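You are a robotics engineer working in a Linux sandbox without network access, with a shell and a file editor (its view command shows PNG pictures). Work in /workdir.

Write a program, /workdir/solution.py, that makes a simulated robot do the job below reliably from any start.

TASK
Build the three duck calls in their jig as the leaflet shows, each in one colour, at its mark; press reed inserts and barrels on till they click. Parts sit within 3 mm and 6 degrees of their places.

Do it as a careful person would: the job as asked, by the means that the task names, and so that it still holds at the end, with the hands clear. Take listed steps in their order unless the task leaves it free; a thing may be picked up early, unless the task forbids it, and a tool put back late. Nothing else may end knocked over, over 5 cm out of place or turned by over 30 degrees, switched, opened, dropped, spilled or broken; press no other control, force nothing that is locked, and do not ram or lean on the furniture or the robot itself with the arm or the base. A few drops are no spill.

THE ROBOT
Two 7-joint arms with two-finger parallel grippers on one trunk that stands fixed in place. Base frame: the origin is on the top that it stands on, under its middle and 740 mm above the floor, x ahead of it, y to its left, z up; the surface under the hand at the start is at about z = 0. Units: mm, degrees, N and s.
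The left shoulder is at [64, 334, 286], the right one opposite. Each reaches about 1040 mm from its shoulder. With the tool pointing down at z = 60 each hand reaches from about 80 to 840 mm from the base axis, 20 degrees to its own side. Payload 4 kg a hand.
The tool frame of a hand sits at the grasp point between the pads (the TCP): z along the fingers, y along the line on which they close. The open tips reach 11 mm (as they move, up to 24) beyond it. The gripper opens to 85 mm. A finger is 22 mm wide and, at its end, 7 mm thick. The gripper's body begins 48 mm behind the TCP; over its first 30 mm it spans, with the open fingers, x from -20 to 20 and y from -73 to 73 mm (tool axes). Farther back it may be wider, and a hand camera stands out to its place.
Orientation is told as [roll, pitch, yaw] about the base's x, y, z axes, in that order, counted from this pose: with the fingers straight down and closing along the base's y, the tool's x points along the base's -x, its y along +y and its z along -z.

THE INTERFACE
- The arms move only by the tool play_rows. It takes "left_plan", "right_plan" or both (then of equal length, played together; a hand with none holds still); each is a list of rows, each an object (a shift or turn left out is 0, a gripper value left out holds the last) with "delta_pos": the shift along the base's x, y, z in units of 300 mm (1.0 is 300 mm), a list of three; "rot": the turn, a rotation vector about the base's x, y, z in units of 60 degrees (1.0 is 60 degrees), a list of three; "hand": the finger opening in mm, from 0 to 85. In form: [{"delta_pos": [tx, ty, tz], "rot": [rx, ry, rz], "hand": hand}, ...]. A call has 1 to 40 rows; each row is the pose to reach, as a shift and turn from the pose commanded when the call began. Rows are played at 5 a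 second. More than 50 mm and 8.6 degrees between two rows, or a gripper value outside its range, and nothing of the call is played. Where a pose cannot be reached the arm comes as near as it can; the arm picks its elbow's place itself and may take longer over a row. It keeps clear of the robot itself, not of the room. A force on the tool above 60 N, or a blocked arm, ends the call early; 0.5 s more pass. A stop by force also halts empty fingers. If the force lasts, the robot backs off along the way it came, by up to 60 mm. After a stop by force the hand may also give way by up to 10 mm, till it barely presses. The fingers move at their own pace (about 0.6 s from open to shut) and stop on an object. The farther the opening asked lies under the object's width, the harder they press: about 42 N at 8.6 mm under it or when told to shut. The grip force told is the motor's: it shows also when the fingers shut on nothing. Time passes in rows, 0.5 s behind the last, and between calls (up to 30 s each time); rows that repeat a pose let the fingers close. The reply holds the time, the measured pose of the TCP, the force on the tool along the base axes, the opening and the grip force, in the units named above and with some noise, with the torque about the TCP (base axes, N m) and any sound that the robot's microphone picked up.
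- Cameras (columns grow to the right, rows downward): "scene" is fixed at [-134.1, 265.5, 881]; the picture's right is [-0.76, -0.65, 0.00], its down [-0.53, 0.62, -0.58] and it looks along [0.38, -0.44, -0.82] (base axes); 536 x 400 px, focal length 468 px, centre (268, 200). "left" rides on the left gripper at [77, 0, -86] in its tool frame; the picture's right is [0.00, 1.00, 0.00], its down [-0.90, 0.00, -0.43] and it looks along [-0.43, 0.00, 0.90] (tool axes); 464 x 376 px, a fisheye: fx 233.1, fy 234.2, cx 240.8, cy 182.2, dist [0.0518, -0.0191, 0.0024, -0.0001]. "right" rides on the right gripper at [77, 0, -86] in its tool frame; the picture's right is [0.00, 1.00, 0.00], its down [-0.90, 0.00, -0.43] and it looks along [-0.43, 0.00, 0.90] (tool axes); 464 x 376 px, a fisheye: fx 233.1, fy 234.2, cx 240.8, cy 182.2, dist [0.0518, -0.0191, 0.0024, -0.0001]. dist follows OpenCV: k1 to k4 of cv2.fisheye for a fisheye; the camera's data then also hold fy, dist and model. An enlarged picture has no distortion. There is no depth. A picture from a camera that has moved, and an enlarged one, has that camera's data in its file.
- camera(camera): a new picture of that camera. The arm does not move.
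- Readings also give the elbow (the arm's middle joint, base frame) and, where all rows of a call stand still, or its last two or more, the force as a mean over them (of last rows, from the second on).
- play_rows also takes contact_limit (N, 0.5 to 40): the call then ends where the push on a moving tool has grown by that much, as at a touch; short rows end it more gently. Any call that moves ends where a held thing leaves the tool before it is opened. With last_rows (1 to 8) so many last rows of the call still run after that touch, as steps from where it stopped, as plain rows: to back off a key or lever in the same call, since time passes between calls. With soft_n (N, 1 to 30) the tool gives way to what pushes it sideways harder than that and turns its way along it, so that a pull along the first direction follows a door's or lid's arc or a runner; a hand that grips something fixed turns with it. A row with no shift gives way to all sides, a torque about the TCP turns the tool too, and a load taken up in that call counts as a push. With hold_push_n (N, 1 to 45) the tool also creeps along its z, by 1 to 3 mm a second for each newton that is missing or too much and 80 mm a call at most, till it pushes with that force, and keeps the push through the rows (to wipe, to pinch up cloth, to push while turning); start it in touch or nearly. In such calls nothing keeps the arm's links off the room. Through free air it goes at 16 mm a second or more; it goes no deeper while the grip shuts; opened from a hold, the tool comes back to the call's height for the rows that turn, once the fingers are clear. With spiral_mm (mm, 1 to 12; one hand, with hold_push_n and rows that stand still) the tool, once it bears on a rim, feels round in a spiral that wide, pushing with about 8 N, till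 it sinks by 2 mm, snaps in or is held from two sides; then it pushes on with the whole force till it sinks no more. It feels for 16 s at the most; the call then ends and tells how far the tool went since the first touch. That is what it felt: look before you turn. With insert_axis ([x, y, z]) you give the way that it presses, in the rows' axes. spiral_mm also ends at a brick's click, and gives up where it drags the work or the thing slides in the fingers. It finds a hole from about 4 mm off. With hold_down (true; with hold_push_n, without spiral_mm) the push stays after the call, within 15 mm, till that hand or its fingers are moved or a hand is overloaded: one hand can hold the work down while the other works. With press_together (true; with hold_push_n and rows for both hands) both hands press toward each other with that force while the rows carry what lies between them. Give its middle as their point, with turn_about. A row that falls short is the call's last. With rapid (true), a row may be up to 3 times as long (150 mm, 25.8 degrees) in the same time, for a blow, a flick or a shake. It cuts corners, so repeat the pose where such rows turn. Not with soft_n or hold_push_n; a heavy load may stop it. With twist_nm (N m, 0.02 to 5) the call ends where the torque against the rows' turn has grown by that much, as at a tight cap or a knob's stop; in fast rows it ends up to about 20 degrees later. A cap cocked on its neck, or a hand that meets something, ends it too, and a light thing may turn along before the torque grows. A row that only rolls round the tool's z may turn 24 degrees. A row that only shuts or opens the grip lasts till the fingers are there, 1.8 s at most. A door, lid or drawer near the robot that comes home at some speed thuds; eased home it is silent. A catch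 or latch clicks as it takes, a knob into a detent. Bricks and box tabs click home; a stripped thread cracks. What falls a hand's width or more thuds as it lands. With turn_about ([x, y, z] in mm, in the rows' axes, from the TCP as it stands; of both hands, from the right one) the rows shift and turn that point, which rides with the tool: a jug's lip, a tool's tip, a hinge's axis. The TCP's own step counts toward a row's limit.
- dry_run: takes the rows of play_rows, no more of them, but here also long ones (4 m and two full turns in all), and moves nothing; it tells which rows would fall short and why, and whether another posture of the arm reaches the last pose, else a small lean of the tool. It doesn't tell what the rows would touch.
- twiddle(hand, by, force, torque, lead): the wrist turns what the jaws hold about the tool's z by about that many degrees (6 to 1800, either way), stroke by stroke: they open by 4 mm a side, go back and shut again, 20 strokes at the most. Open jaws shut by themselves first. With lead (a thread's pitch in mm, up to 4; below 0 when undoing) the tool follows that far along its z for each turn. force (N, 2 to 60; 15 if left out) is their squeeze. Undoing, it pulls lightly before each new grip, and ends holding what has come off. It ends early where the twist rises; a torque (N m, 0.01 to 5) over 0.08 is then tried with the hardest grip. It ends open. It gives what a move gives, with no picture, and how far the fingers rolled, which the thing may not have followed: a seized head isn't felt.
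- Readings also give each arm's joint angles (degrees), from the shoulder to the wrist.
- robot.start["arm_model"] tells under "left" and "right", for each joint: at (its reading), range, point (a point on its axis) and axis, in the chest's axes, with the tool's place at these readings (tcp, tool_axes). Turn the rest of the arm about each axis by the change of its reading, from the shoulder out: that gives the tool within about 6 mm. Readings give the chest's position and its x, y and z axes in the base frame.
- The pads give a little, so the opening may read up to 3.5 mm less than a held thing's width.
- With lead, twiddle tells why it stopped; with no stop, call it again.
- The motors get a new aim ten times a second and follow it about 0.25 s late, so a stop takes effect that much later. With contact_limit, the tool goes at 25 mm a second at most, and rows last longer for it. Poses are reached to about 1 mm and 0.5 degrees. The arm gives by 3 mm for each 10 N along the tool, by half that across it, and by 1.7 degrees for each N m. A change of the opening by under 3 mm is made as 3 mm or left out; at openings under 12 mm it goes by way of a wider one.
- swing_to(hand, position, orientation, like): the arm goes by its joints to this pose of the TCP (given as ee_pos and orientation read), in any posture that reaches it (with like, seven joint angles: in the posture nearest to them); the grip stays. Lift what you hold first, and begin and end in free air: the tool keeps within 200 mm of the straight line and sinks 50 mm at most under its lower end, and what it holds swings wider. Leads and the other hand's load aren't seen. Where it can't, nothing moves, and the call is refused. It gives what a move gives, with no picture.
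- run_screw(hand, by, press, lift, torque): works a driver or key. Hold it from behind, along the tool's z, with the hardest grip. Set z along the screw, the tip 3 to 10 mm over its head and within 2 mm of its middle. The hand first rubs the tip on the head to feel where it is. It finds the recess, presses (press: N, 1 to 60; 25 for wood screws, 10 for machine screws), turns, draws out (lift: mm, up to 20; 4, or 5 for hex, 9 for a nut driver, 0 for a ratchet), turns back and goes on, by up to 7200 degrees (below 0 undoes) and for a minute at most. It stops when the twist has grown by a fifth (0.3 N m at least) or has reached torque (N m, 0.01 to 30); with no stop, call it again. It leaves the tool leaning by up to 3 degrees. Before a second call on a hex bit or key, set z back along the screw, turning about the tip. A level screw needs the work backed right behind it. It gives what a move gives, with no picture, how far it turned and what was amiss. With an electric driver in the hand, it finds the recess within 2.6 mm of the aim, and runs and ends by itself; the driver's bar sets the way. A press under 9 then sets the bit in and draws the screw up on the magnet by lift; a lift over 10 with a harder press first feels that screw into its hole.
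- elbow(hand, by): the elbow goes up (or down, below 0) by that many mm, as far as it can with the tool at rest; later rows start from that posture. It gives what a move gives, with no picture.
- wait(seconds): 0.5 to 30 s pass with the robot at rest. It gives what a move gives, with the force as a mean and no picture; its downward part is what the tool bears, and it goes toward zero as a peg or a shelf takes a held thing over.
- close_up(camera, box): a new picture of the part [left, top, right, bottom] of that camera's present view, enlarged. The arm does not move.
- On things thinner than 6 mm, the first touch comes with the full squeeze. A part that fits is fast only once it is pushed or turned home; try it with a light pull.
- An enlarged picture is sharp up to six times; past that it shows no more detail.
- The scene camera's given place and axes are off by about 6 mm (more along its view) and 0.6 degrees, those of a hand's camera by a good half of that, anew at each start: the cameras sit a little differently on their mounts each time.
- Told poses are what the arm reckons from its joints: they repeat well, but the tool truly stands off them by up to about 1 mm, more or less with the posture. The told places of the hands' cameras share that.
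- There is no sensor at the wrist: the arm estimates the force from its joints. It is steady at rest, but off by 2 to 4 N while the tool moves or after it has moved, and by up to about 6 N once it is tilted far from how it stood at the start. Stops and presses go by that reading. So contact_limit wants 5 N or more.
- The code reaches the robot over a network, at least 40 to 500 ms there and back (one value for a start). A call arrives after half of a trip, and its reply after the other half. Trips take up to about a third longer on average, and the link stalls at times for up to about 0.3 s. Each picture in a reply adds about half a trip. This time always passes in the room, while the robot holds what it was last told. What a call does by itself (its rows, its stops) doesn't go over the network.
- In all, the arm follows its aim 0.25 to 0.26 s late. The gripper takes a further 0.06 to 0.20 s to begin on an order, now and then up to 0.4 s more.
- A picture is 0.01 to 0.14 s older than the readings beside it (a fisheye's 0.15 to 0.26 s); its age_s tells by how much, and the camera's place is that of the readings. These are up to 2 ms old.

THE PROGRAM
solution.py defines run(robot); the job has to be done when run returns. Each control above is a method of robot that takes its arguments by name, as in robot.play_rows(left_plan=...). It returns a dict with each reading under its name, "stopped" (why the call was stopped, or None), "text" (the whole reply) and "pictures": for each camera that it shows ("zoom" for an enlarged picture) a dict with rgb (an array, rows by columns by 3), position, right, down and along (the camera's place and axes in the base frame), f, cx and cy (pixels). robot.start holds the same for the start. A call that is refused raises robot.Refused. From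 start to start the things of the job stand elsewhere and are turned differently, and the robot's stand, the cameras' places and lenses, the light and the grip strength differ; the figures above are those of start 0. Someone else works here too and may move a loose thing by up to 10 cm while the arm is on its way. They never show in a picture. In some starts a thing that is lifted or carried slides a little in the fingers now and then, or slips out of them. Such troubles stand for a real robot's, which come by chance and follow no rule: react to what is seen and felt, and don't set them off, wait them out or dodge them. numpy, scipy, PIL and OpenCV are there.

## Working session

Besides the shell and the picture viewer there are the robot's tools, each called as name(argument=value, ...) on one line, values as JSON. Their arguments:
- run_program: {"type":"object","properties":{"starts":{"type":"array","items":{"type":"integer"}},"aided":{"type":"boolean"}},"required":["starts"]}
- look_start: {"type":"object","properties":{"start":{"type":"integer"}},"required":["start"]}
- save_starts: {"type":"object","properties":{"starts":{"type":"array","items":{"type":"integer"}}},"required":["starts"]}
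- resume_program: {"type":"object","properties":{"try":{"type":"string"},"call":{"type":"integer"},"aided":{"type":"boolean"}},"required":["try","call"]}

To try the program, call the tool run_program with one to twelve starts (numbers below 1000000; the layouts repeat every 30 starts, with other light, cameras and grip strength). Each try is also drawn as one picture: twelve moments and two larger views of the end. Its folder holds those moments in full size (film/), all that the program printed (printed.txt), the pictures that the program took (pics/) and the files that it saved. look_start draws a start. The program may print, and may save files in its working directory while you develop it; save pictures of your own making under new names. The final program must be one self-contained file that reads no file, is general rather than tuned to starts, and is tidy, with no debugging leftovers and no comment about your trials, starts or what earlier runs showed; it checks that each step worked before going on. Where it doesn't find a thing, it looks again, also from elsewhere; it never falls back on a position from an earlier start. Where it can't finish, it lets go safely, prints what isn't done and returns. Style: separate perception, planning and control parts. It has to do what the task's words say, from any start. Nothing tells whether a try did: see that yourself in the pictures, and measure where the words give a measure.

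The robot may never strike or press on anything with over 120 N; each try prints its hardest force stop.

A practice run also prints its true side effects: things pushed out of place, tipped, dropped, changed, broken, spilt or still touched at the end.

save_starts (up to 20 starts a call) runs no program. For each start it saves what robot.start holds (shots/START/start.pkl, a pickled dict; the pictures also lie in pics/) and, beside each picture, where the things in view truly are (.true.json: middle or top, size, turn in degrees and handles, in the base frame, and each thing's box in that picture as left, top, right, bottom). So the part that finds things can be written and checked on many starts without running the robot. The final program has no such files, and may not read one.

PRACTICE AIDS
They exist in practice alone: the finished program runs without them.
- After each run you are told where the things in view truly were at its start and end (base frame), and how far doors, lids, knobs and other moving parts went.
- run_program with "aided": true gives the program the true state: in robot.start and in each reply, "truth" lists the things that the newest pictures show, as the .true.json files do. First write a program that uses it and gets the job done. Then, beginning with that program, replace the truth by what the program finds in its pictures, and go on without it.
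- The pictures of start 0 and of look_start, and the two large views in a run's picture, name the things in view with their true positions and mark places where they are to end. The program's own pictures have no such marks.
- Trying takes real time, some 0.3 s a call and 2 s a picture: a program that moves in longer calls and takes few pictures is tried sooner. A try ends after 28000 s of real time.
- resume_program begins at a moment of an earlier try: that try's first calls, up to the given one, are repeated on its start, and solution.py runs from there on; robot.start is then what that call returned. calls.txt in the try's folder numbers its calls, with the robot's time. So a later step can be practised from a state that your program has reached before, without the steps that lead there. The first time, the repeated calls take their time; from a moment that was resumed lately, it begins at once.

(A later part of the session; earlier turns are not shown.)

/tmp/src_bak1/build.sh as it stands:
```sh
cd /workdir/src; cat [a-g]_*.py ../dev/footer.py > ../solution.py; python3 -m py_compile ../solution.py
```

View /workdir/view/a.png

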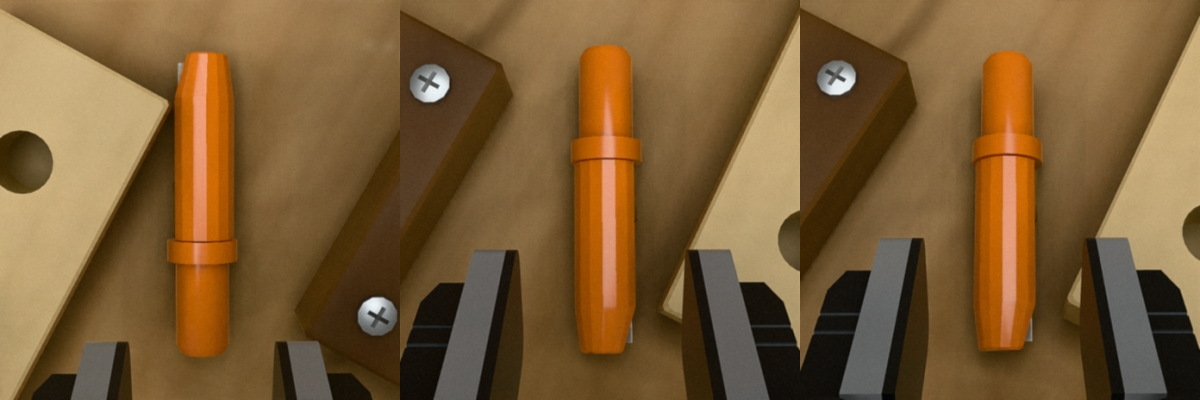

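```bash
cd /workdir; wc -l src/*.py; cat src/a_geometry.py src/b_robot.py src/c_things.py
```

```text
   133 src/a_geometry.py
   140 src/b_robot.py
   284 src/c_things.py
   685 src/d_perception.py
   292 src/e_planning.py
   114 src/f_hand.py
   492 src/g_job.py
  2140 total
"""Build three duck calls in their jig: bells, brass bands, reed inserts, barrels.

Lengths are in mm, angles in degrees and forces in N. A pose is a 4 x 4 matrix in the base frame;
most helpers also take stacks of them.
"""
import copy
import itertools
from dataclasses import dataclass, replace

import cv2
import numpy as np
from scipy.optimize import least_squares
from scipy.spatial.transform import Rotation

# ======================================================================================
# Geometry
# ======================================================================================

X, Y, Z = np.eye(3)
DOWN = np.diag([-1.0, 1.0, -1.0, 1.0])


def unit(v):
    return v / (np.linalg.norm(v, axis=-1, keepdims=True) + 1e-12)


def wrap(degrees):
    return (np.asarray(degrees) + 180.0) % 360.0 - 180.0


def heading(v):
    return np.degrees(np.arctan2(v[..., 1], v[..., 0]))


def angle_between(a, b):
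    return np.degrees(np.arccos(np.clip((unit(a) * unit(b)).sum(-1), -1, 1)))


def shift(v):
    v = np.asarray(v, float)
    pose = np.tile(np.eye(4), v.shape[:-1] + (1, 1))
    pose[..., :3, 3] = v
    return pose


def turn(axis, degrees):
    a = np.radians(np.asarray(degrees, float))[..., None, None]
    k = np.zeros((4, 4))
    k[:3, :3] = np.cross(np.eye(3), axis)
    return np.eye(4) + np.sin(a) * k + (1 - np.cos(a)) * (k @ k)


def twist(rotvec):
    rotvec = np.asarray(rotvec, float)
    pose = shift(np.zeros_like(rotvec))
    pose[..., :3, :3] = Rotation.from_rotvec(rotvec.reshape(-1, 3), degrees=True).as_matrix().reshape(rotvec.shape + (3,))
    return pose


def pose_from(position, axes):
    pose = shift(position)
    pose[:3, :3] = Rotation.from_matrix(np.transpose(axes)).as_matrix()
    return pose


def rotvec_between(a, b):
    """The turn about the base's axes that takes the axes of pose a to those of pose b."""
    delta = b[..., :3, :3] @ np.swapaxes(a[..., :3, :3], -1, -2)
    return Rotation.from_matrix(delta.reshape(-1, 3, 3)).as_rotvec(degrees=True).reshape(delta.shape[:-1])


def inverse(pose):
    return np.linalg.inv(pose)


def origin(pose):
    return pose[..., :3, 3]


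def axis_of(pose):
    return pose[..., :3, 2]


def placed(pose, points):
    return points @ np.swapaxes(pose[..., :3, :3], -1, -2) + pose[..., None, :3, 3]


def local(pose, points):
    return (points - origin(pose)) @ pose[:3, :3]


def moved_to(pose, position):
    pose = pose.copy()
    pose[..., :3, 3] = position
    return pose


def at_height(pose, z):
    return shift((z - origin(pose)[..., 2])[..., None] * Z) @ pose


def blend(a, b, t):
    return moved_to(twist(t * rotvec_between(a, b)) @ a, (1 - t) * origin(a) + t * origin(b))


def tool_pose(position, roll=0.0, pitch=0.0, yaw=0.0):
    return shift(position) @ turn(Z, yaw) @ turn(Y, pitch) @ turn(X, roll) @ DOWN


def tool_angles(pose):
    return Rotation.from_matrix((pose @ DOWN)[:3, :3]).as_euler("xyz", degrees=True)


def level_axes(tool):
    """Upright axes with y along the line on which the fingers close."""
    return turn(Z, heading(tool[:3, 1]) - 90)


def box_distance(points, low, high):
    gap = np.maximum(np.asarray(low) - points, points - np.asarray(high))
    return np.linalg.norm(np.maximum(gap, 0), axis=-1) + np.minimum(gap.max(-1), 0)


def cylinder_distance(points, radius, length):
    across = np.hypot(points[..., 0], points[..., 1]) - radius
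    along = np.maximum(-points[..., 2], points[..., 2] - length)
    return np.hypot(np.maximum(across, 0), np.maximum(along, 0)) + np.minimum(np.maximum(across, along), 0)


def rod_distance(points, start, end, radius):
    start, span = np.asarray(start, float), np.subtract(end, start)
    t = np.clip((points - start) @ span / (span @ span), 0, 1)
    return np.linalg.norm(points - start - t[..., None] * span, axis=-1) - radius


# ======================================================================================
# Models: the robot
# ======================================================================================

SIDES = ("left", "right")
PAD_HALF_WIDTH = 11.0
MAST = (((0, 0, -50), (0, 0, 10), 50), ((0, 0, 0), (0, 0, 110), 32), ((-100, 0, 108), (50, 0, 108), 38),
        ((0, 0, 120), (-160, 0, 720), 22), ((-160, 0, 720), (-110, 0, 840), 70))
BEHIND_FINGERS = np.array([
    (0, -16, -70, 23), (0, 16, -70, 23), (0, 0, -110, 42), (0, 0, -150, 42), (0, 0, -190, 42),
    (0, 0, -230, 44), (0, 0, -270, 50), (77, 0, -103, 22), (52, 0, -118, 12), (-42, 0, -107, 24),
    (56, -30, -156, 23), (56, 0, -156, 23), (56, 30, -156, 23)], float)


def fingertip(opening):
    """How far beyond the TCP the fingers end."""
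    swing = np.arcsin((opening / 2 - 4.8) / 57.1)
    return 23.7 - 52.3 * (1 - np.cos(swing))


def hand_spheres(opening):
    """The hand as spheres (x, y, z, radius) in the tool frame."""
    tip, half = fingertip(opening), opening / 2
    finger = [(x, half + 3.5, tip - back, 4) for x in (-7, 0, 7) for back in (4, 13, 22, 31)]
    finger += [(0, half + 7, tip - back, 6.5) for back in (17, 28)]
    knuckle = np.array([0, half + 11, tip - 48, 14])
    crank = np.array([0, 47 + 0.07 * opening, -58 - 0.26 * opening, 15])
    finger = np.vstack([finger, knuckle, (knuckle + crank) / 2, crank, (0, half / 2 + 10, -52, 19)])
    return np.vstack([finger, finger * (1, -1, 1, 1), BEHIND_FINGERS])


def rod_spheres(rods):
    """Centres and radii of spheres along rods (start, end, radius)."""
    rows = [(*np.add(start, t * np.subtract(end, start)), radius) for start, end, radius in rods
            for t in np.linspace(0, 1, int(1.5 * np.linalg.norm(np.subtract(end, start)) / radius) + 2)]
    return np.array(rows)[:, :3], np.array(rows)[:, 3]


class ArmModel:
    """Kinematics of one arm, for stacks of postures."""

    def __init__(self, side, start):
        told = start["arm_model"][side]
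        self.side = side
        self.outward = 1.0 if side == "left" else -1.0
        self.limits = np.array(told["range"], float)
        self.points = np.array(told["point"], float) + start["chest position"]
        self.axes = unit(np.array(told["axis"], float))
        self.tool = pose_from(np.add(told["tcp"], start["chest position"]), told["tool_axes"])
        self.points, self.axes, self.tool = self.chain(-np.array(told["at"], float))
        self.shoulder = self.points[1]
        self.upper, self.fore, self.hand = np.diff([*self.points[[1, 3, 5], 2], self.tool[2, 3]])

    def chain(self, q):
        """The joints' points and axes, and the tool's pose."""
        pose = np.tile(np.eye(4), q.shape[:-1] + (1, 1))
        points, axes = [], []
        for i, (point, axis) in enumerate(zip(self.points, self.axes)):
            points.append(pose[..., :3, :3] @ point + origin(pose))
            axes.append(pose[..., :3, :3] @ axis)
            joint = turn(axis, q[..., i])
            joint[..., :3, 3] = point - joint[..., :3, :3] @ point
            pose = pose @ joint
        return np.stack(points, -2), np.stack(axes, -2), pose @ self.tool

    def pose(self, q):
        return self.chain(q)[2]

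    def wrist(self, pose):
        """From the shoulder to the wrist."""
        return origin(pose) - self.hand * axis_of(pose) - self.shoulder

    def raised(self, pose, z):
        """The pose at another height, drawn towards the shoulder where the arm would be nearly stretched."""
        pose = at_height(pose, z)
        out, up = self.wrist(pose) * (1, 1, 0), self.wrist(pose)[..., 2]
        excess = np.linalg.norm(out, axis=-1) - np.sqrt(np.maximum((0.91 * (self.upper + self.fore)) ** 2 - up ** 2, 0))
        return shift(-np.maximum(excess, 0)[..., None] * unit(out)) @ pose

    def follow(self, q, goal, rounds=2):
        """The smallest change of the joints that brings the tool to a nearby goal, as rows do it."""
        for _ in range(rounds):
            points, axes, pose = self.chain(q)
            columns = np.concatenate([np.cross(axes, origin(pose)[..., None, :] - points) / 1000, axes], -1)
            error = np.concatenate([(origin(goal) - origin(pose)) / 1000, np.radians(rotvec_between(pose, goal))], -1)
            gram = np.swapaxes(columns, -1, -2) @ columns + 1e-4 * np.eye(6)
            q = q + np.degrees(columns @ np.linalg.solve(gram, error[..., None]))[..., 0]
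        return q

    def track(self, q, path):
        """The postures along paths (paths, steps, 4, 4) that begin at the postures q."""
        postures = []
        for step in range(path.shape[1]):
            q = self.follow(q, path[:, step])
            postures.append(q)
        return np.stack(postures, 1)

    def solve(self, goal, swivel):
        """The elbow-up posture that reaches each goal with the elbow swung aside by swivel."""
        upper, fore, wrist = self.upper, self.fore, self.wrist(goal)
        reach = np.clip(np.linalg.norm(wrist, axis=-1, keepdims=True), upper - fore + 1, upper + fore - 1)
        ahead = unit(wrist)
        aside = unit(np.cross(Z, ahead))
        along = (upper ** 2 - fore ** 2 + reach ** 2) / (2 * reach)
        angle = np.radians(swivel)[..., None]
        raised = np.cos(angle) * np.cross(ahead, aside) + np.sin(angle) * aside
        elbow = along * ahead + np.sqrt(upper ** 2 - along ** 2) * raised
        frame, q = np.tile(np.eye(4), goal.shape[:-2] + (1, 1)), []
        for link, near in ((elbow, heading(wrist)), (wrist - elbow, None), (axis_of(goal), None)):
            link = np.einsum("...ji,...j->...i", frame[..., :3, :3], link)
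            spin, bend = heading(link), angle_between(link, Z)
            if near is not None:
                back = np.abs(wrap(spin - near)) > 100
                spin, bend = wrap(spin + 180 * back), np.where(back, -bend, bend)
            frame = frame @ turn(Z, spin) @ turn(Y, bend)
            q += [spin, bend]
        q.append(heading((inverse(frame) @ goal @ inverse(self.tool))[..., :3, 0]))
        q = np.stack(q, -1) * np.sign(self.axes.sum(1))
        return wrap(self.follow(q, goal, rounds=3))

    def slack(self, q):
        """Degrees left before the nearest joint limit."""
        return np.minimum(q - self.limits[:, 0], self.limits[:, 1] - q).min(-1)

    def link_spheres(self, q):
        """Centres and radii of spheres that cover the upper arm and the forearm."""
        points = self.chain(q)[0]
        shoulder, elbow, wrist = (points[..., i, None, :] for i in (1, 3, 5))
        upper = shoulder + np.linspace(0, 1, 8)[:, None] * (elbow - shoulder)
        fore = elbow + np.linspace(0, 1, 7)[1:, None] * (wrist - elbow)
        return np.concatenate([upper, fore], -2), np.array([72, 62, 54, 52, 52, 54, 60, 68, 56, 50, 48, 48, 52, 58.0])

    def rods(self, q):
        """The whole arm as rods (start, end, radius), its fixed foot first."""
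        points, _, pose = self.chain(q)
        foot = self.points[0] * (1, 1, 0)
        return [(foot, foot + self.shoulder[2] * Z, 50), (points[1] - 10 * Z, points[1] + 10 * Z, 70),
                (points[1], points[3], 62), (points[3], points[5], 60), (points[5], origin(pose) - 60 * axis_of(pose), 90)]


# ======================================================================================
# Models: the things of the job
# ======================================================================================

COLOURS = ("orange", "green", "white")


def circle(centre, radius, count=40):
    """Points and tangents of a level circle."""
    a = np.linspace(0, 2 * np.pi, count, endpoint=False)
    return centre + radius * np.c_[np.cos(a), np.sin(a), 0 * a], np.c_[-np.sin(a), np.cos(a), 0 * a]


def segment(start, end, count):
    """Points and tangents of a straight edge, without its very ends."""
    start, span = np.asarray(start, float), np.subtract(end, start)
    return start + np.linspace(0.08, 0.92, count)[:, None] * span, np.tile(unit(span), (count, 1))


def rectangle(low, high, z, spacing):
    corners = np.array([(low[0], low[1], z), (high[0], low[1], z), (high[0], high[1], z), (low[0], high[1], z)])
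    return [segment(a, b, int(np.linalg.norm(b - a) / spacing) + 2) for a, b in zip(corners, np.roll(corners, -1, 0))]


def joined(edges):
    return tuple(np.vstack(part) for part in zip(*edges))


def lattice(xs, ys, zs):
    return np.stack(np.meshgrid(xs, ys, zs, indexing="ij"), -1).reshape(-1, 3).astype(float)


class Lathe:
    """A body that is round about its z axis, from an outline of (radius, z).

    rims are its sharp circles, cores are circles that show its colour from any side, and
    its sides are round up to round_to.
    """

    def __init__(self, outline, rims, cores, round_to=np.inf):
        self.radii, self.heights = np.array(outline, float).T
        self.radius, self.length = self.radii.max(), self.heights.max()
        self.middle = self.length / 2 * Z
        self.corners = lattice(*[(-self.radius, self.radius)] * 2, (0, self.length))
        self.hull = np.vstack([circle(z * Z, r, 12)[0] for r, z in outline])
        self.rims = joined([circle(z * Z, r) for r, z in rims])
        self.core = np.vstack([circle(z * Z, r, 8)[0] for r, z in cores])
        self.patches = {"own": np.vstack([circle(z * Z, self.radius_at(z), 10)[0] for _, z in cores])}
        z = np.arange(0.75, min(self.length, round_to), 1.0)
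        r, slope = self.radius_at(z), (self.radius_at(z + 0.3) - self.radius_at(z - 0.3)) / 0.6
        self.sides = np.c_[r, z, slope][np.abs(slope) < 0.6].T

    def radius_at(self, z):
        return np.interp(z, self.heights, self.radii)

    def distance(self, points):
        return cylinder_distance(points, self.radius, self.length)

    def depth(self, points):
        """Roughly how far the points lie inside the body."""
        z = points[..., 2]
        return np.minimum(self.radius_at(z) - np.hypot(points[..., 0], points[..., 1]), np.minimum(z, self.length - z))

    def edges(self, eye):
        """Points and tangents of the rims, and of the sides where the eye's rays graze them."""
        r, z, slope = self.sides
        cosine = (r + slope * (eye[2] - z)) / (np.hypot(eye[0], eye[1]) + 1e-6)
        r, z, slope, cosine = (v[np.abs(cosine) < 0.9] for v in (r, z, slope, cosine))
        edges = [self.rims]
        for sign in (-1, 1):
            a = np.arctan2(eye[1], eye[0]) + sign * np.arccos(cosine)
            radial = np.c_[np.cos(a), np.sin(a), 0 * a]
            edges.append((r[:, None] * radial + z[:, None] * Z, unit(slope[:, None] * radial + Z)))
        return joined(edges)

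    def surround(self, poses, eye, margin=3.5):
        """For each pose, four groups of points that are seen just outside the body."""
        axis = axis_of(poses)
        sight = unit(eye - placed(poses, self.middle[None])[:, 0])
        side = unit(np.cross(axis, sight) + 1e-6 * poses[:, :3, 0])
        onward, front = np.cross(sight, side), np.cross(side, axis)
        front = front * np.where((front * onward).sum(-1, keepdims=True) < 0, -1, 1)
        t, a = np.linspace(0, 1, 5)[:, None, None], np.radians(np.linspace(30, 150, 5))[:, None, None]
        groups = [t * self.length * axis + sign * (self.radius + margin) * side for sign in (-1, 1)]
        groups += [z * axis + np.cos(a) * (self.radius + margin) * side + sign * np.sin(a) * (self.radius * front + margin * onward)
                   for z, sign in ((0, -1), (self.length, 1))]
        return origin(poses)[:, None, None] + np.moveaxis(np.array(groups), 2, 0)


class ReedInsert(Lathe):
    """A round stem and collar under a half-round tone board. The reed and the cork face -x."""
    CORK = ((-5.4, -5.2, 28), (-1.4, 5.2, 40.8))

    def __init__(self):
        super().__init__(outline=[(4.7, 0), (6.2, 2.5), (6.2, 22), (8, 22), (8, 28), (7.4, 28), (7.4, 60), (5, 70)],
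                         rims=[(4.7, 0), (8, 22), (8, 28)], cores=[(3.5, 4), (3.5, 11), (3.5, 18), (5, 25), (3, 40), (3, 56)], round_to=60)
        arc, tangents = (v[:12] @ turn(Z, 82.5)[:3, :3] * (4.3, 5, 1) for v in circle(0, 1, 24))
        lines = [(arc + (1.6, 0, 70), unit(tangents)), segment((1.6, -5, 70), (1.6, 5, 70), 14), segment((-1, -6, 68), (-1, 6, 68), 20),
                 *rectangle(*self.CORK, 40.8, 1), segment((-5.4, -5, 28), (-5.4, 5, 28), 8)]
        for side in (-1, 1):
            lines += [segment((0, 7.4 * side, 28), (0, 7.4 * side, 60), 16), segment((0, 7.4 * side, 60), (1.6, 5 * side, 70), 10),
                      segment((-5.4, 5.2 * side, 28), (-5.4, 5.2 * side, 40.8), 10), segment((-1, 6.2 * side, 41), (-1, 6.2 * side, 68), 16)]
        self.lines = joined(lines)
        a, z = np.meshgrid(np.radians(np.linspace(-70, 70, 5)), (32, 38, 44, 50, 56))
        self.patches = {
            "own": np.vstack([np.c_[7.4 * np.cos(a.ravel()), 7.4 * np.sin(a.ravel()), z.ravel()],
                              *(circle(z * Z, 6.2, 8)[0] for z in (6, 12, 18))]),
            "reed": lattice((-1,), (-3.5, 0, 3.5), (47, 52, 57, 62)),
            "cork": np.vstack([lattice((-5.4,), (-3, 0, 3), (31, 34, 37)), lattice((-3.5,), (-3, 0, 3), (40.8,)),
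                               lattice((-3.5,), (-5.2, 5.2), (31, 34, 37))])}

    def depth(self, points):
        board = np.minimum(super().depth(points), np.maximum(points[..., 0], 28 - points[..., 2]))
        return np.maximum(board, -box_distance(points, *self.CORK))

    def edges(self, eye):
        points, tangents = super().edges(eye)
        round_side = (points[:, 2] <= 28) | (points[:, 0] > 1)
        return joined([(points[round_side], tangents[round_side]), self.lines])


class Box:
    def __init__(self, low, high):
        self.low, self.high = np.array(low, float), np.array(high, float)
        self.corners = lattice(*zip(low, high))
        self.hull = lattice(*np.linspace(low, high, 8).T)
        self.middle = (self.low + self.high) / 2

    def distance(self, points):
        return box_distance(points, self.low, self.high)

    def depth(self, points):
        return np.minimum(points - self.low, self.high - points).min(-1)


class Slab(Box):
    """A box with points of its colour, groups of points around it, and the lines on its top."""

    def __init__(self, low, high, core, around, lines=()):
        super().__init__(low, high)
        self.core, self.around, self.lines = core, np.array(around, float), list(lines)
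        self.middle = core.mean(0)

    def edges(self, eye):
        """The lines on its top, and the top's borders where they stand against the table."""
        borders = [(p, t) for p, t in rectangle(self.low, self.high, self.high[2], 6) if np.cross(t[0], Z) @ (eye - p[0]) < 0]
        return joined(self.lines + borders)

    def surround(self, poses, _eye):
        return placed(poses, self.around.reshape(-1, 3)).reshape(len(poses), *self.around.shape)


class Leaflet(Box):
    """The standing leaflet, in the frame of its leaning front page, with four stretches of its border.

    It is taken to fill the wedge between that page and its foot.
    """
    STANCE = turn(Y, 27.5)
    TOP, HEEL = np.array([0, 0, 299.0]), np.array([172, 0, 89.0])

    def __init__(self):
        super().__init__((0, -210, 0), (self.HEEL[0], 210, self.TOP[2]))
        self.back = unit(np.cross(self.HEEL - self.TOP, Y))
        self.hull = np.vstack([lattice((0,), np.linspace(-210, 210, 8), (0,)) + t * end
                               for end in (self.TOP, self.HEEL) for t in np.linspace(0, 1, 8)])
        self.page = lattice((0,), np.linspace(-200, 200, 9), (10, 80, 150, 220, 285))
        half = np.linspace(0, 190, 6)
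        self.inside = np.array([stretch for side in (-1, 1) for stretch in (
            lattice((0,), side * half, (7,)), lattice((0,), (side * 203,), np.linspace(7, 150, 6)))])
        self.outside = np.array([stretch for side in (-1, 1) for stretch in (
            lattice((-8,), side * half, (-4,)), lattice((-14, 0), (side * 222,), (0, 15, 30)))])

    def distance(self, points):
        return np.maximum(super().distance(points), (points - self.TOP) @ self.back)

    def depth(self, points):
        return -self.distance(points)

    def edges(self, _eye):
        return joined([segment((0, -210, 1), (0, 210, 1), 60), *(segment((0, y, 0), (0, y, 299), 30) for y in (-210, 210))])


class FingerFaces(Box):
    """The faces of the shut fingers that the hand's camera sees, in the tool frame."""

    def __init__(self):
        super().__init__((10, -5.7, -13), (11, 5.7, 21))

    def edges(self, _eye):
        return joined([line for side in (-1, 1) for line in (
            *(segment((11, y * side, -13), (11, y * side, 21), 24) for y in (0.77, 5.7)),
            *(segment((11, 1.2 * side, z), (11, 5.4 * side, z), 24) for z in (-13, 21)))])


def frame_around(low, high, z):
    return [segment(p[0], p[-1], 6)[0] for p, _ in rectangle(low, high, z, 50)]


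@dataclass(frozen=True)
class Hold:
    """A place to take a part."""
    floor: float    # the pads stay at least this far from its foot
    width: float
    opening: float  # of the fingers on the way to it and away from it


@dataclass(frozen=True)
class Kind:
    """One sort of part. Heights are those of its foot, the end that points down in the call."""
    name: str
    shape: Lathe
    holds: tuple         # the first is for putting it on, the last can be reached from either end
    entry: float         # height at which it first meets the jig or the call
    home: float          # height at which it ends
    lying: tuple         # on its side: the height of its middle, and its axis' angle from upright
    ledges: tuple = ()   # heights at which it can come to rest on the way down
    tight: float = 0.0   # the last stretch of its way, where it has to be pressed till it clicks
    keyed: bool = False  # it has to face one way

    @property
    def clicks(self):
        return self.tight > 0


BELL = Kind("bell", Lathe(
    outline=[(15.6, 0), (15.8, 2), (15.8, 16), (13.9, 22), (12.6, 28), (13, 34), (15, 40), (16, 47), (16, 48), (13, 48),
             (13, 55), (9.8, 55), (9.8, 72), (8.7, 74)],
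    rims=[(15.6, 0), (16, 48), (13, 55), (8.7, 74), (7, 74)],
    cores=[(12, 5), (9, 18), (9, 32), (12, 44), (6.5, 58), (6, 69)]),
    holds=(Hold(58.4, 19.4, 40), Hold(0, 31.4, 45)), entry=22, home=8, lying=(15.9, 90), ledges=(8, 22))
BAND = Kind("band", Lathe(
    outline=[(15.8, 0), (15.8, 14)], rims=[(15.8, 0), (15.8, 14), (14.2, 14)], cores=[(15, 3), (15, 7), (15, 11)]),
    holds=(Hold(2.4, 31.4, 45),), entry=82, home=56, lying=(15.8, 90), ledges=(56, 63, 82))
INSERT = Kind("insert", ReedInsert(), holds=(Hold(23.5, 15.5, 26),), entry=82, home=60, lying=(7.6, 93),
              ledges=(82,), tight=11, keyed=True)
BARREL = Kind("barrel", Lathe(
    outline=[(12.7, 0), (13.5, 0.7), (13.4, 7.5), (16, 7.5), (16.5, 14), (16.7, 20), (16.8, 26), (16.7, 32), (16.3, 38),
             (15.9, 44), (15.1, 50), (14.4, 56), (13.8, 62), (13.4, 67), (13.9, 71), (15.4, 75), (15.9, 79), (15.4, 82), (14.3, 85)],
    rims=[(13, 0), (16, 7.5), (14.3, 85)],
    cores=[(10, 4), (13, 14), (13, 28), (12, 44), (10, 62), (12, 80)]),
    holds=(Hold(17, 33.3, 46),), entry=131, home=62.5, lying=(16.3, 92),
    ledges=(82, 88, 102, 130), tight=15)
KINDS = (BELL, BAND, INSERT, BARREL)

SOCKETS = (85.0, 0.0, -85.0)
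MARK = Box((-44, -17, 21), (-28, 17, 22))
MARKS = np.array([lattice((-40, -32), (y - 12, y, y + 12), (22,)) for y in SOCKETS])
JIG = Slab((-49.6, -134.6, 0), (33.6, 134.6, 22),
           core=lattice((-42, -20, 5, 26), (-127, -55, -30, 30, 55, 127), (22,)), around=frame_around((-66, -150), (50, 150), 11),
           lines=[line for y in SOCKETS for line in (circle((0, y, 22), 16.4, 48), *rectangle((-44, y - 17), (-28, y + 17), 22, 3))])
SLOTS = (-48.0, 0.0, 48.0)
SLOT_FLOOR = 4.0
COLLAR = np.vstack([circle(19 * Z, 4, 8)[0], circle(24 * Z, 5.5, 8)[0]])  # of an insert, just above its slot
BLOCK = Slab((-22.5, -75, 0), (22.5, 75, 20),
             core=lattice((-17, 0, 17), (-70, -24, 24, 70), (20,)), around=frame_around((-28, -80), (28, 80), 20))
FINGER_FACES = FingerFaces()
LEAFLET = Leaflet()


@dataclass(eq=False)
class Thing:
    name: str
    shape: object
    pose: np.ndarray
    kind: Kind = None
    colour: str = None
    berth: float = 0.0     # room to keep around it
    pressed: bool = False  # it has clicked, or has been pressed as hard as it may be

    def at(self, pose):
        return replace(self, pose=pose)

    @property
    def upright(self):
        return axis_of(self.pose)[2] > 0.7

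    @property
    def middle(self):
        return placed(self.pose, self.shape.middle[None])[0]

    def distance(self, points):
        return self.shape.distance(local(self.pose, points)) - self.berth
```

```bash
cd /workdir; cat src/f_hand.py; cat dev/footer.py; cat src/build.sh
```

```text
# ======================================================================================
# Control: one hand
# ======================================================================================

GIVE = 0.3  # mm for each newton of push


class Trouble(Exception):
    """A step didn't work."""


class Link:
    """The robot, with its newest readings."""

    def __init__(self, robot):
        self.robot = robot
        self.readings = robot.start
        self.clicked = False

    def call(self, control, **arguments):
        try:
            reply = getattr(self.robot, control)(**arguments)
        except self.robot.Refused as refusal:
            raise Trouble(f"{control} was refused: {refusal}") from refusal
        if "left_ee_pos" in reply:
            self.readings = reply
        self.clicked |= "snap" in str(reply.get("heard"))
        if reply.get("heard") or reply.get("stopped"): note("  heard", self.readings["clock"], reply.get("heard"), str(reply.get("stopped"))[:110])
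        return reply


class Hand:
    def __init__(self, side, link):
        self.side, self.link = side, link
        self.unloaded = np.zeros(3)

    def reading(self, name):
        return np.array(self.link.readings[f"{self.side}_{name}"], float)

    @property
    def pose(self):
        return tool_pose(self.reading("ee_pos"), *self.reading("orientation"))

    @property
    def posture(self):
        return self.reading("joint angles")

    @property
    def opening(self):
        return float(self.reading("grip_width"))

    @property
    def force(self):
        return self.reading("wrist_force")

    @property
    def push(self):
        """The force on the tool since the last tare."""
        return self.force - self.unloaded

    def tare(self):
        self.unloaded = self.force

    def play(self, poses, opening=None, **options):
        start = self.pose
        rows = [{"delta_pos": ((origin(pose) - origin(start)) / 300).tolist(), "rot": (rotvec_between(start, pose) / 60).tolist()}
                for pose in poses]
        if opening is not None:
            rows = [{**row, "hand": float(opening)} for row in rows]
        return self.link.call("play_rows", **{f"{self.side}_plan": rows}, **options)

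    def rows_through(self, waypoints, step):
        poses = [self.pose]
        for goal in waypoints:
            last = poses[-1]
            count = int(max(np.linalg.norm(origin(goal) - origin(last)) / step, np.linalg.norm(rotvec_between(last, goal)) / 7)) + 1
            poses += [blend(last, goal, (i + 1) / count) for i in range(count)]
        return poses[1:]

    def move(self, *waypoints, step=35.0, rest=1, opening=None, **options):
        """Go through the waypoints; returns the reply of the last call, which tells of a stop."""
        poses = self.rows_through(waypoints, step) + [waypoints[-1]] * rest
        for first in range(0, len(poses), 40):
            reply = self.play(poses[first:first + 40], opening, **options)
            if reply["stopped"]:
                break
        return reply

    def go(self, *waypoints, **options):
        """A move through free air that has to arrive."""
        reply = self.move(*waypoints, **options)
        miss = np.linalg.norm(origin(self.pose) - origin(waypoints[-1]))
        if reply["stopped"] or miss > 12:
            raise Trouble(f"the {self.side} hand ended {miss:.0f} mm short: {reply['stopped']}")

    def nudge(self, by):
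        self.play([shift(by) @ self.pose] * 2)

    def set_fingers(self, opening):
        return self.play([self.pose] * 3, opening)

    def swing(self, pose, posture):
        reply = self.link.call("swing_to", hand=self.side, position=origin(pose).tolist(),
                               orientation=tool_angles(pose).tolist(), like=np.asarray(posture).tolist())
        if reply["stopped"]:
            raise Trouble(f"the {self.side} arm's swing was stopped: {reply['stopped']}")

    def pause(self):
        self.link.call("wait", seconds=0.5)

    def zoom(self, box):
        return self.link.call("close_up", camera=self.side, box=[int(v) for v in box])["pictures"]["zoom"]


import pickle, traceback, time
np.set_printoptions(precision=2, suppress=True, linewidth=200)
LOG = []; NOTES = open('notes.txt', 'w'); DROP = 0.0; DROP_KINDS = ('bell', 'band', 'insert', 'barrel')
def note(*a): print(*[round(float(v), 2) if isinstance(v, (float, np.floating)) else v for v in a], file=NOTES, flush=True)
_look, _run, _carry, _sight = Rig.look, run, Errand.carry, Errand.sight
def zoom(self, box):
    r = self.link.call("close_up", camera=self.side, box=[int(v) for v in box]); p = r["pictures"]["zoom"]
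    q = dict(p); q['rgb'] = cv2.imencode('.png', p['rgb'])[1]
    LOG.append(dict(side=self.side, pic=q, truth=r.get('truth'), r={k: v for k, v in self.link.readings.items() if k not in ('pictures', 'text', 'truth')}, tag='tile')); return p
def look(self, hand, points, tag=''):
    v = _look(self, hand, points, tag); S = self.planner.scene
    LOG[-1].update(tag=tag, table=v.camera.table, corr=v.camera.correction, things=[(t.name, t.pose.copy()) for t in S.things], calls={c: [S.parts.index(p) for p in k] for c, k in S.calls.items()},
                   parts=[(None if p.pose is None else p.pose.copy(), p.pressed) for p in S.parts], sockets=S.sockets)
    if tag in ('pick', 'hover', 'done') or LOG[-2]['tag'] != tag: note('pic', len(LOG) - 1, tag, 't', self.link.readings['clock'])
    return v
Hand.zoom, Rig.look = zoom, look
DROPPED = set()
def drop(e, poses, mode):
    e.hand.move(*poses, step=28, rest=0, opening=e.plan.hold.width + 7); e.hand.set_fingers(e.plan.hold.width + 7); e.hand.set_fingers(0)
    note('DROP', mode, origin(e.pose)); raise Trouble('dropped on purpose')
def carry(e):
    key = id(e.part); e.mode = None
    if key not in DROPPED and e.kind.name in DROP_KINDS and RANDOM.random() < DROP:
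        DROPPED.add(key); e.mode = RANDOM.choice(['lift', 'route', 'route', 'route', 'hover'])
    if e.mode in ('lift', 'route'):
        hand, route = e.hand, e.plan.route; hand.go(shift(25 * Z) @ hand.pose, step=10, rest=0)
        if e.mode == 'lift': drop(e, [shift(20 * Z) @ hand.pose], 'lift')
        k = RANDOM.integers(0, 12); hand.go(at_height(hand.pose, origin(route[0])[2]), *route[1:k + 1], step=28, rest=0); drop(e, route[k + 1:k + 3], f'route{k}')
    _carry(e)
def sight(e):
    if getattr(e, 'mode', None) == 'hover':
        e.hand.go(e.tool_for(at_height(e.plan.goal, e.kind.entry + RANDOM.uniform(10, HOVER))), step=15, rest=0); drop(e, [e.hand.pose], 'hover')
    return _sight(e)
Errand.carry, Errand.sight = carry, sight
def run(robot):
    global RANDOM
    RANDOM = np.random.default_rng(int(robot.start['pictures']['left']['rgb'].sum()))
    try: _run(robot)
    except Exception: note(traceback.format_exc()); print(traceback.format_exc()[-200:])
    pickle.dump((dict(robot.start), LOG), open('log.pkl', 'wb'))
cd /workdir/src; cat [a-g]_*.py ../dev/footer.py > ../solution.py; echo "$1" >> ../solution.py; python3 -m py_compile ../solution.py; python3 -m pyflakes ../solution.py 2>/dev/null | head
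```

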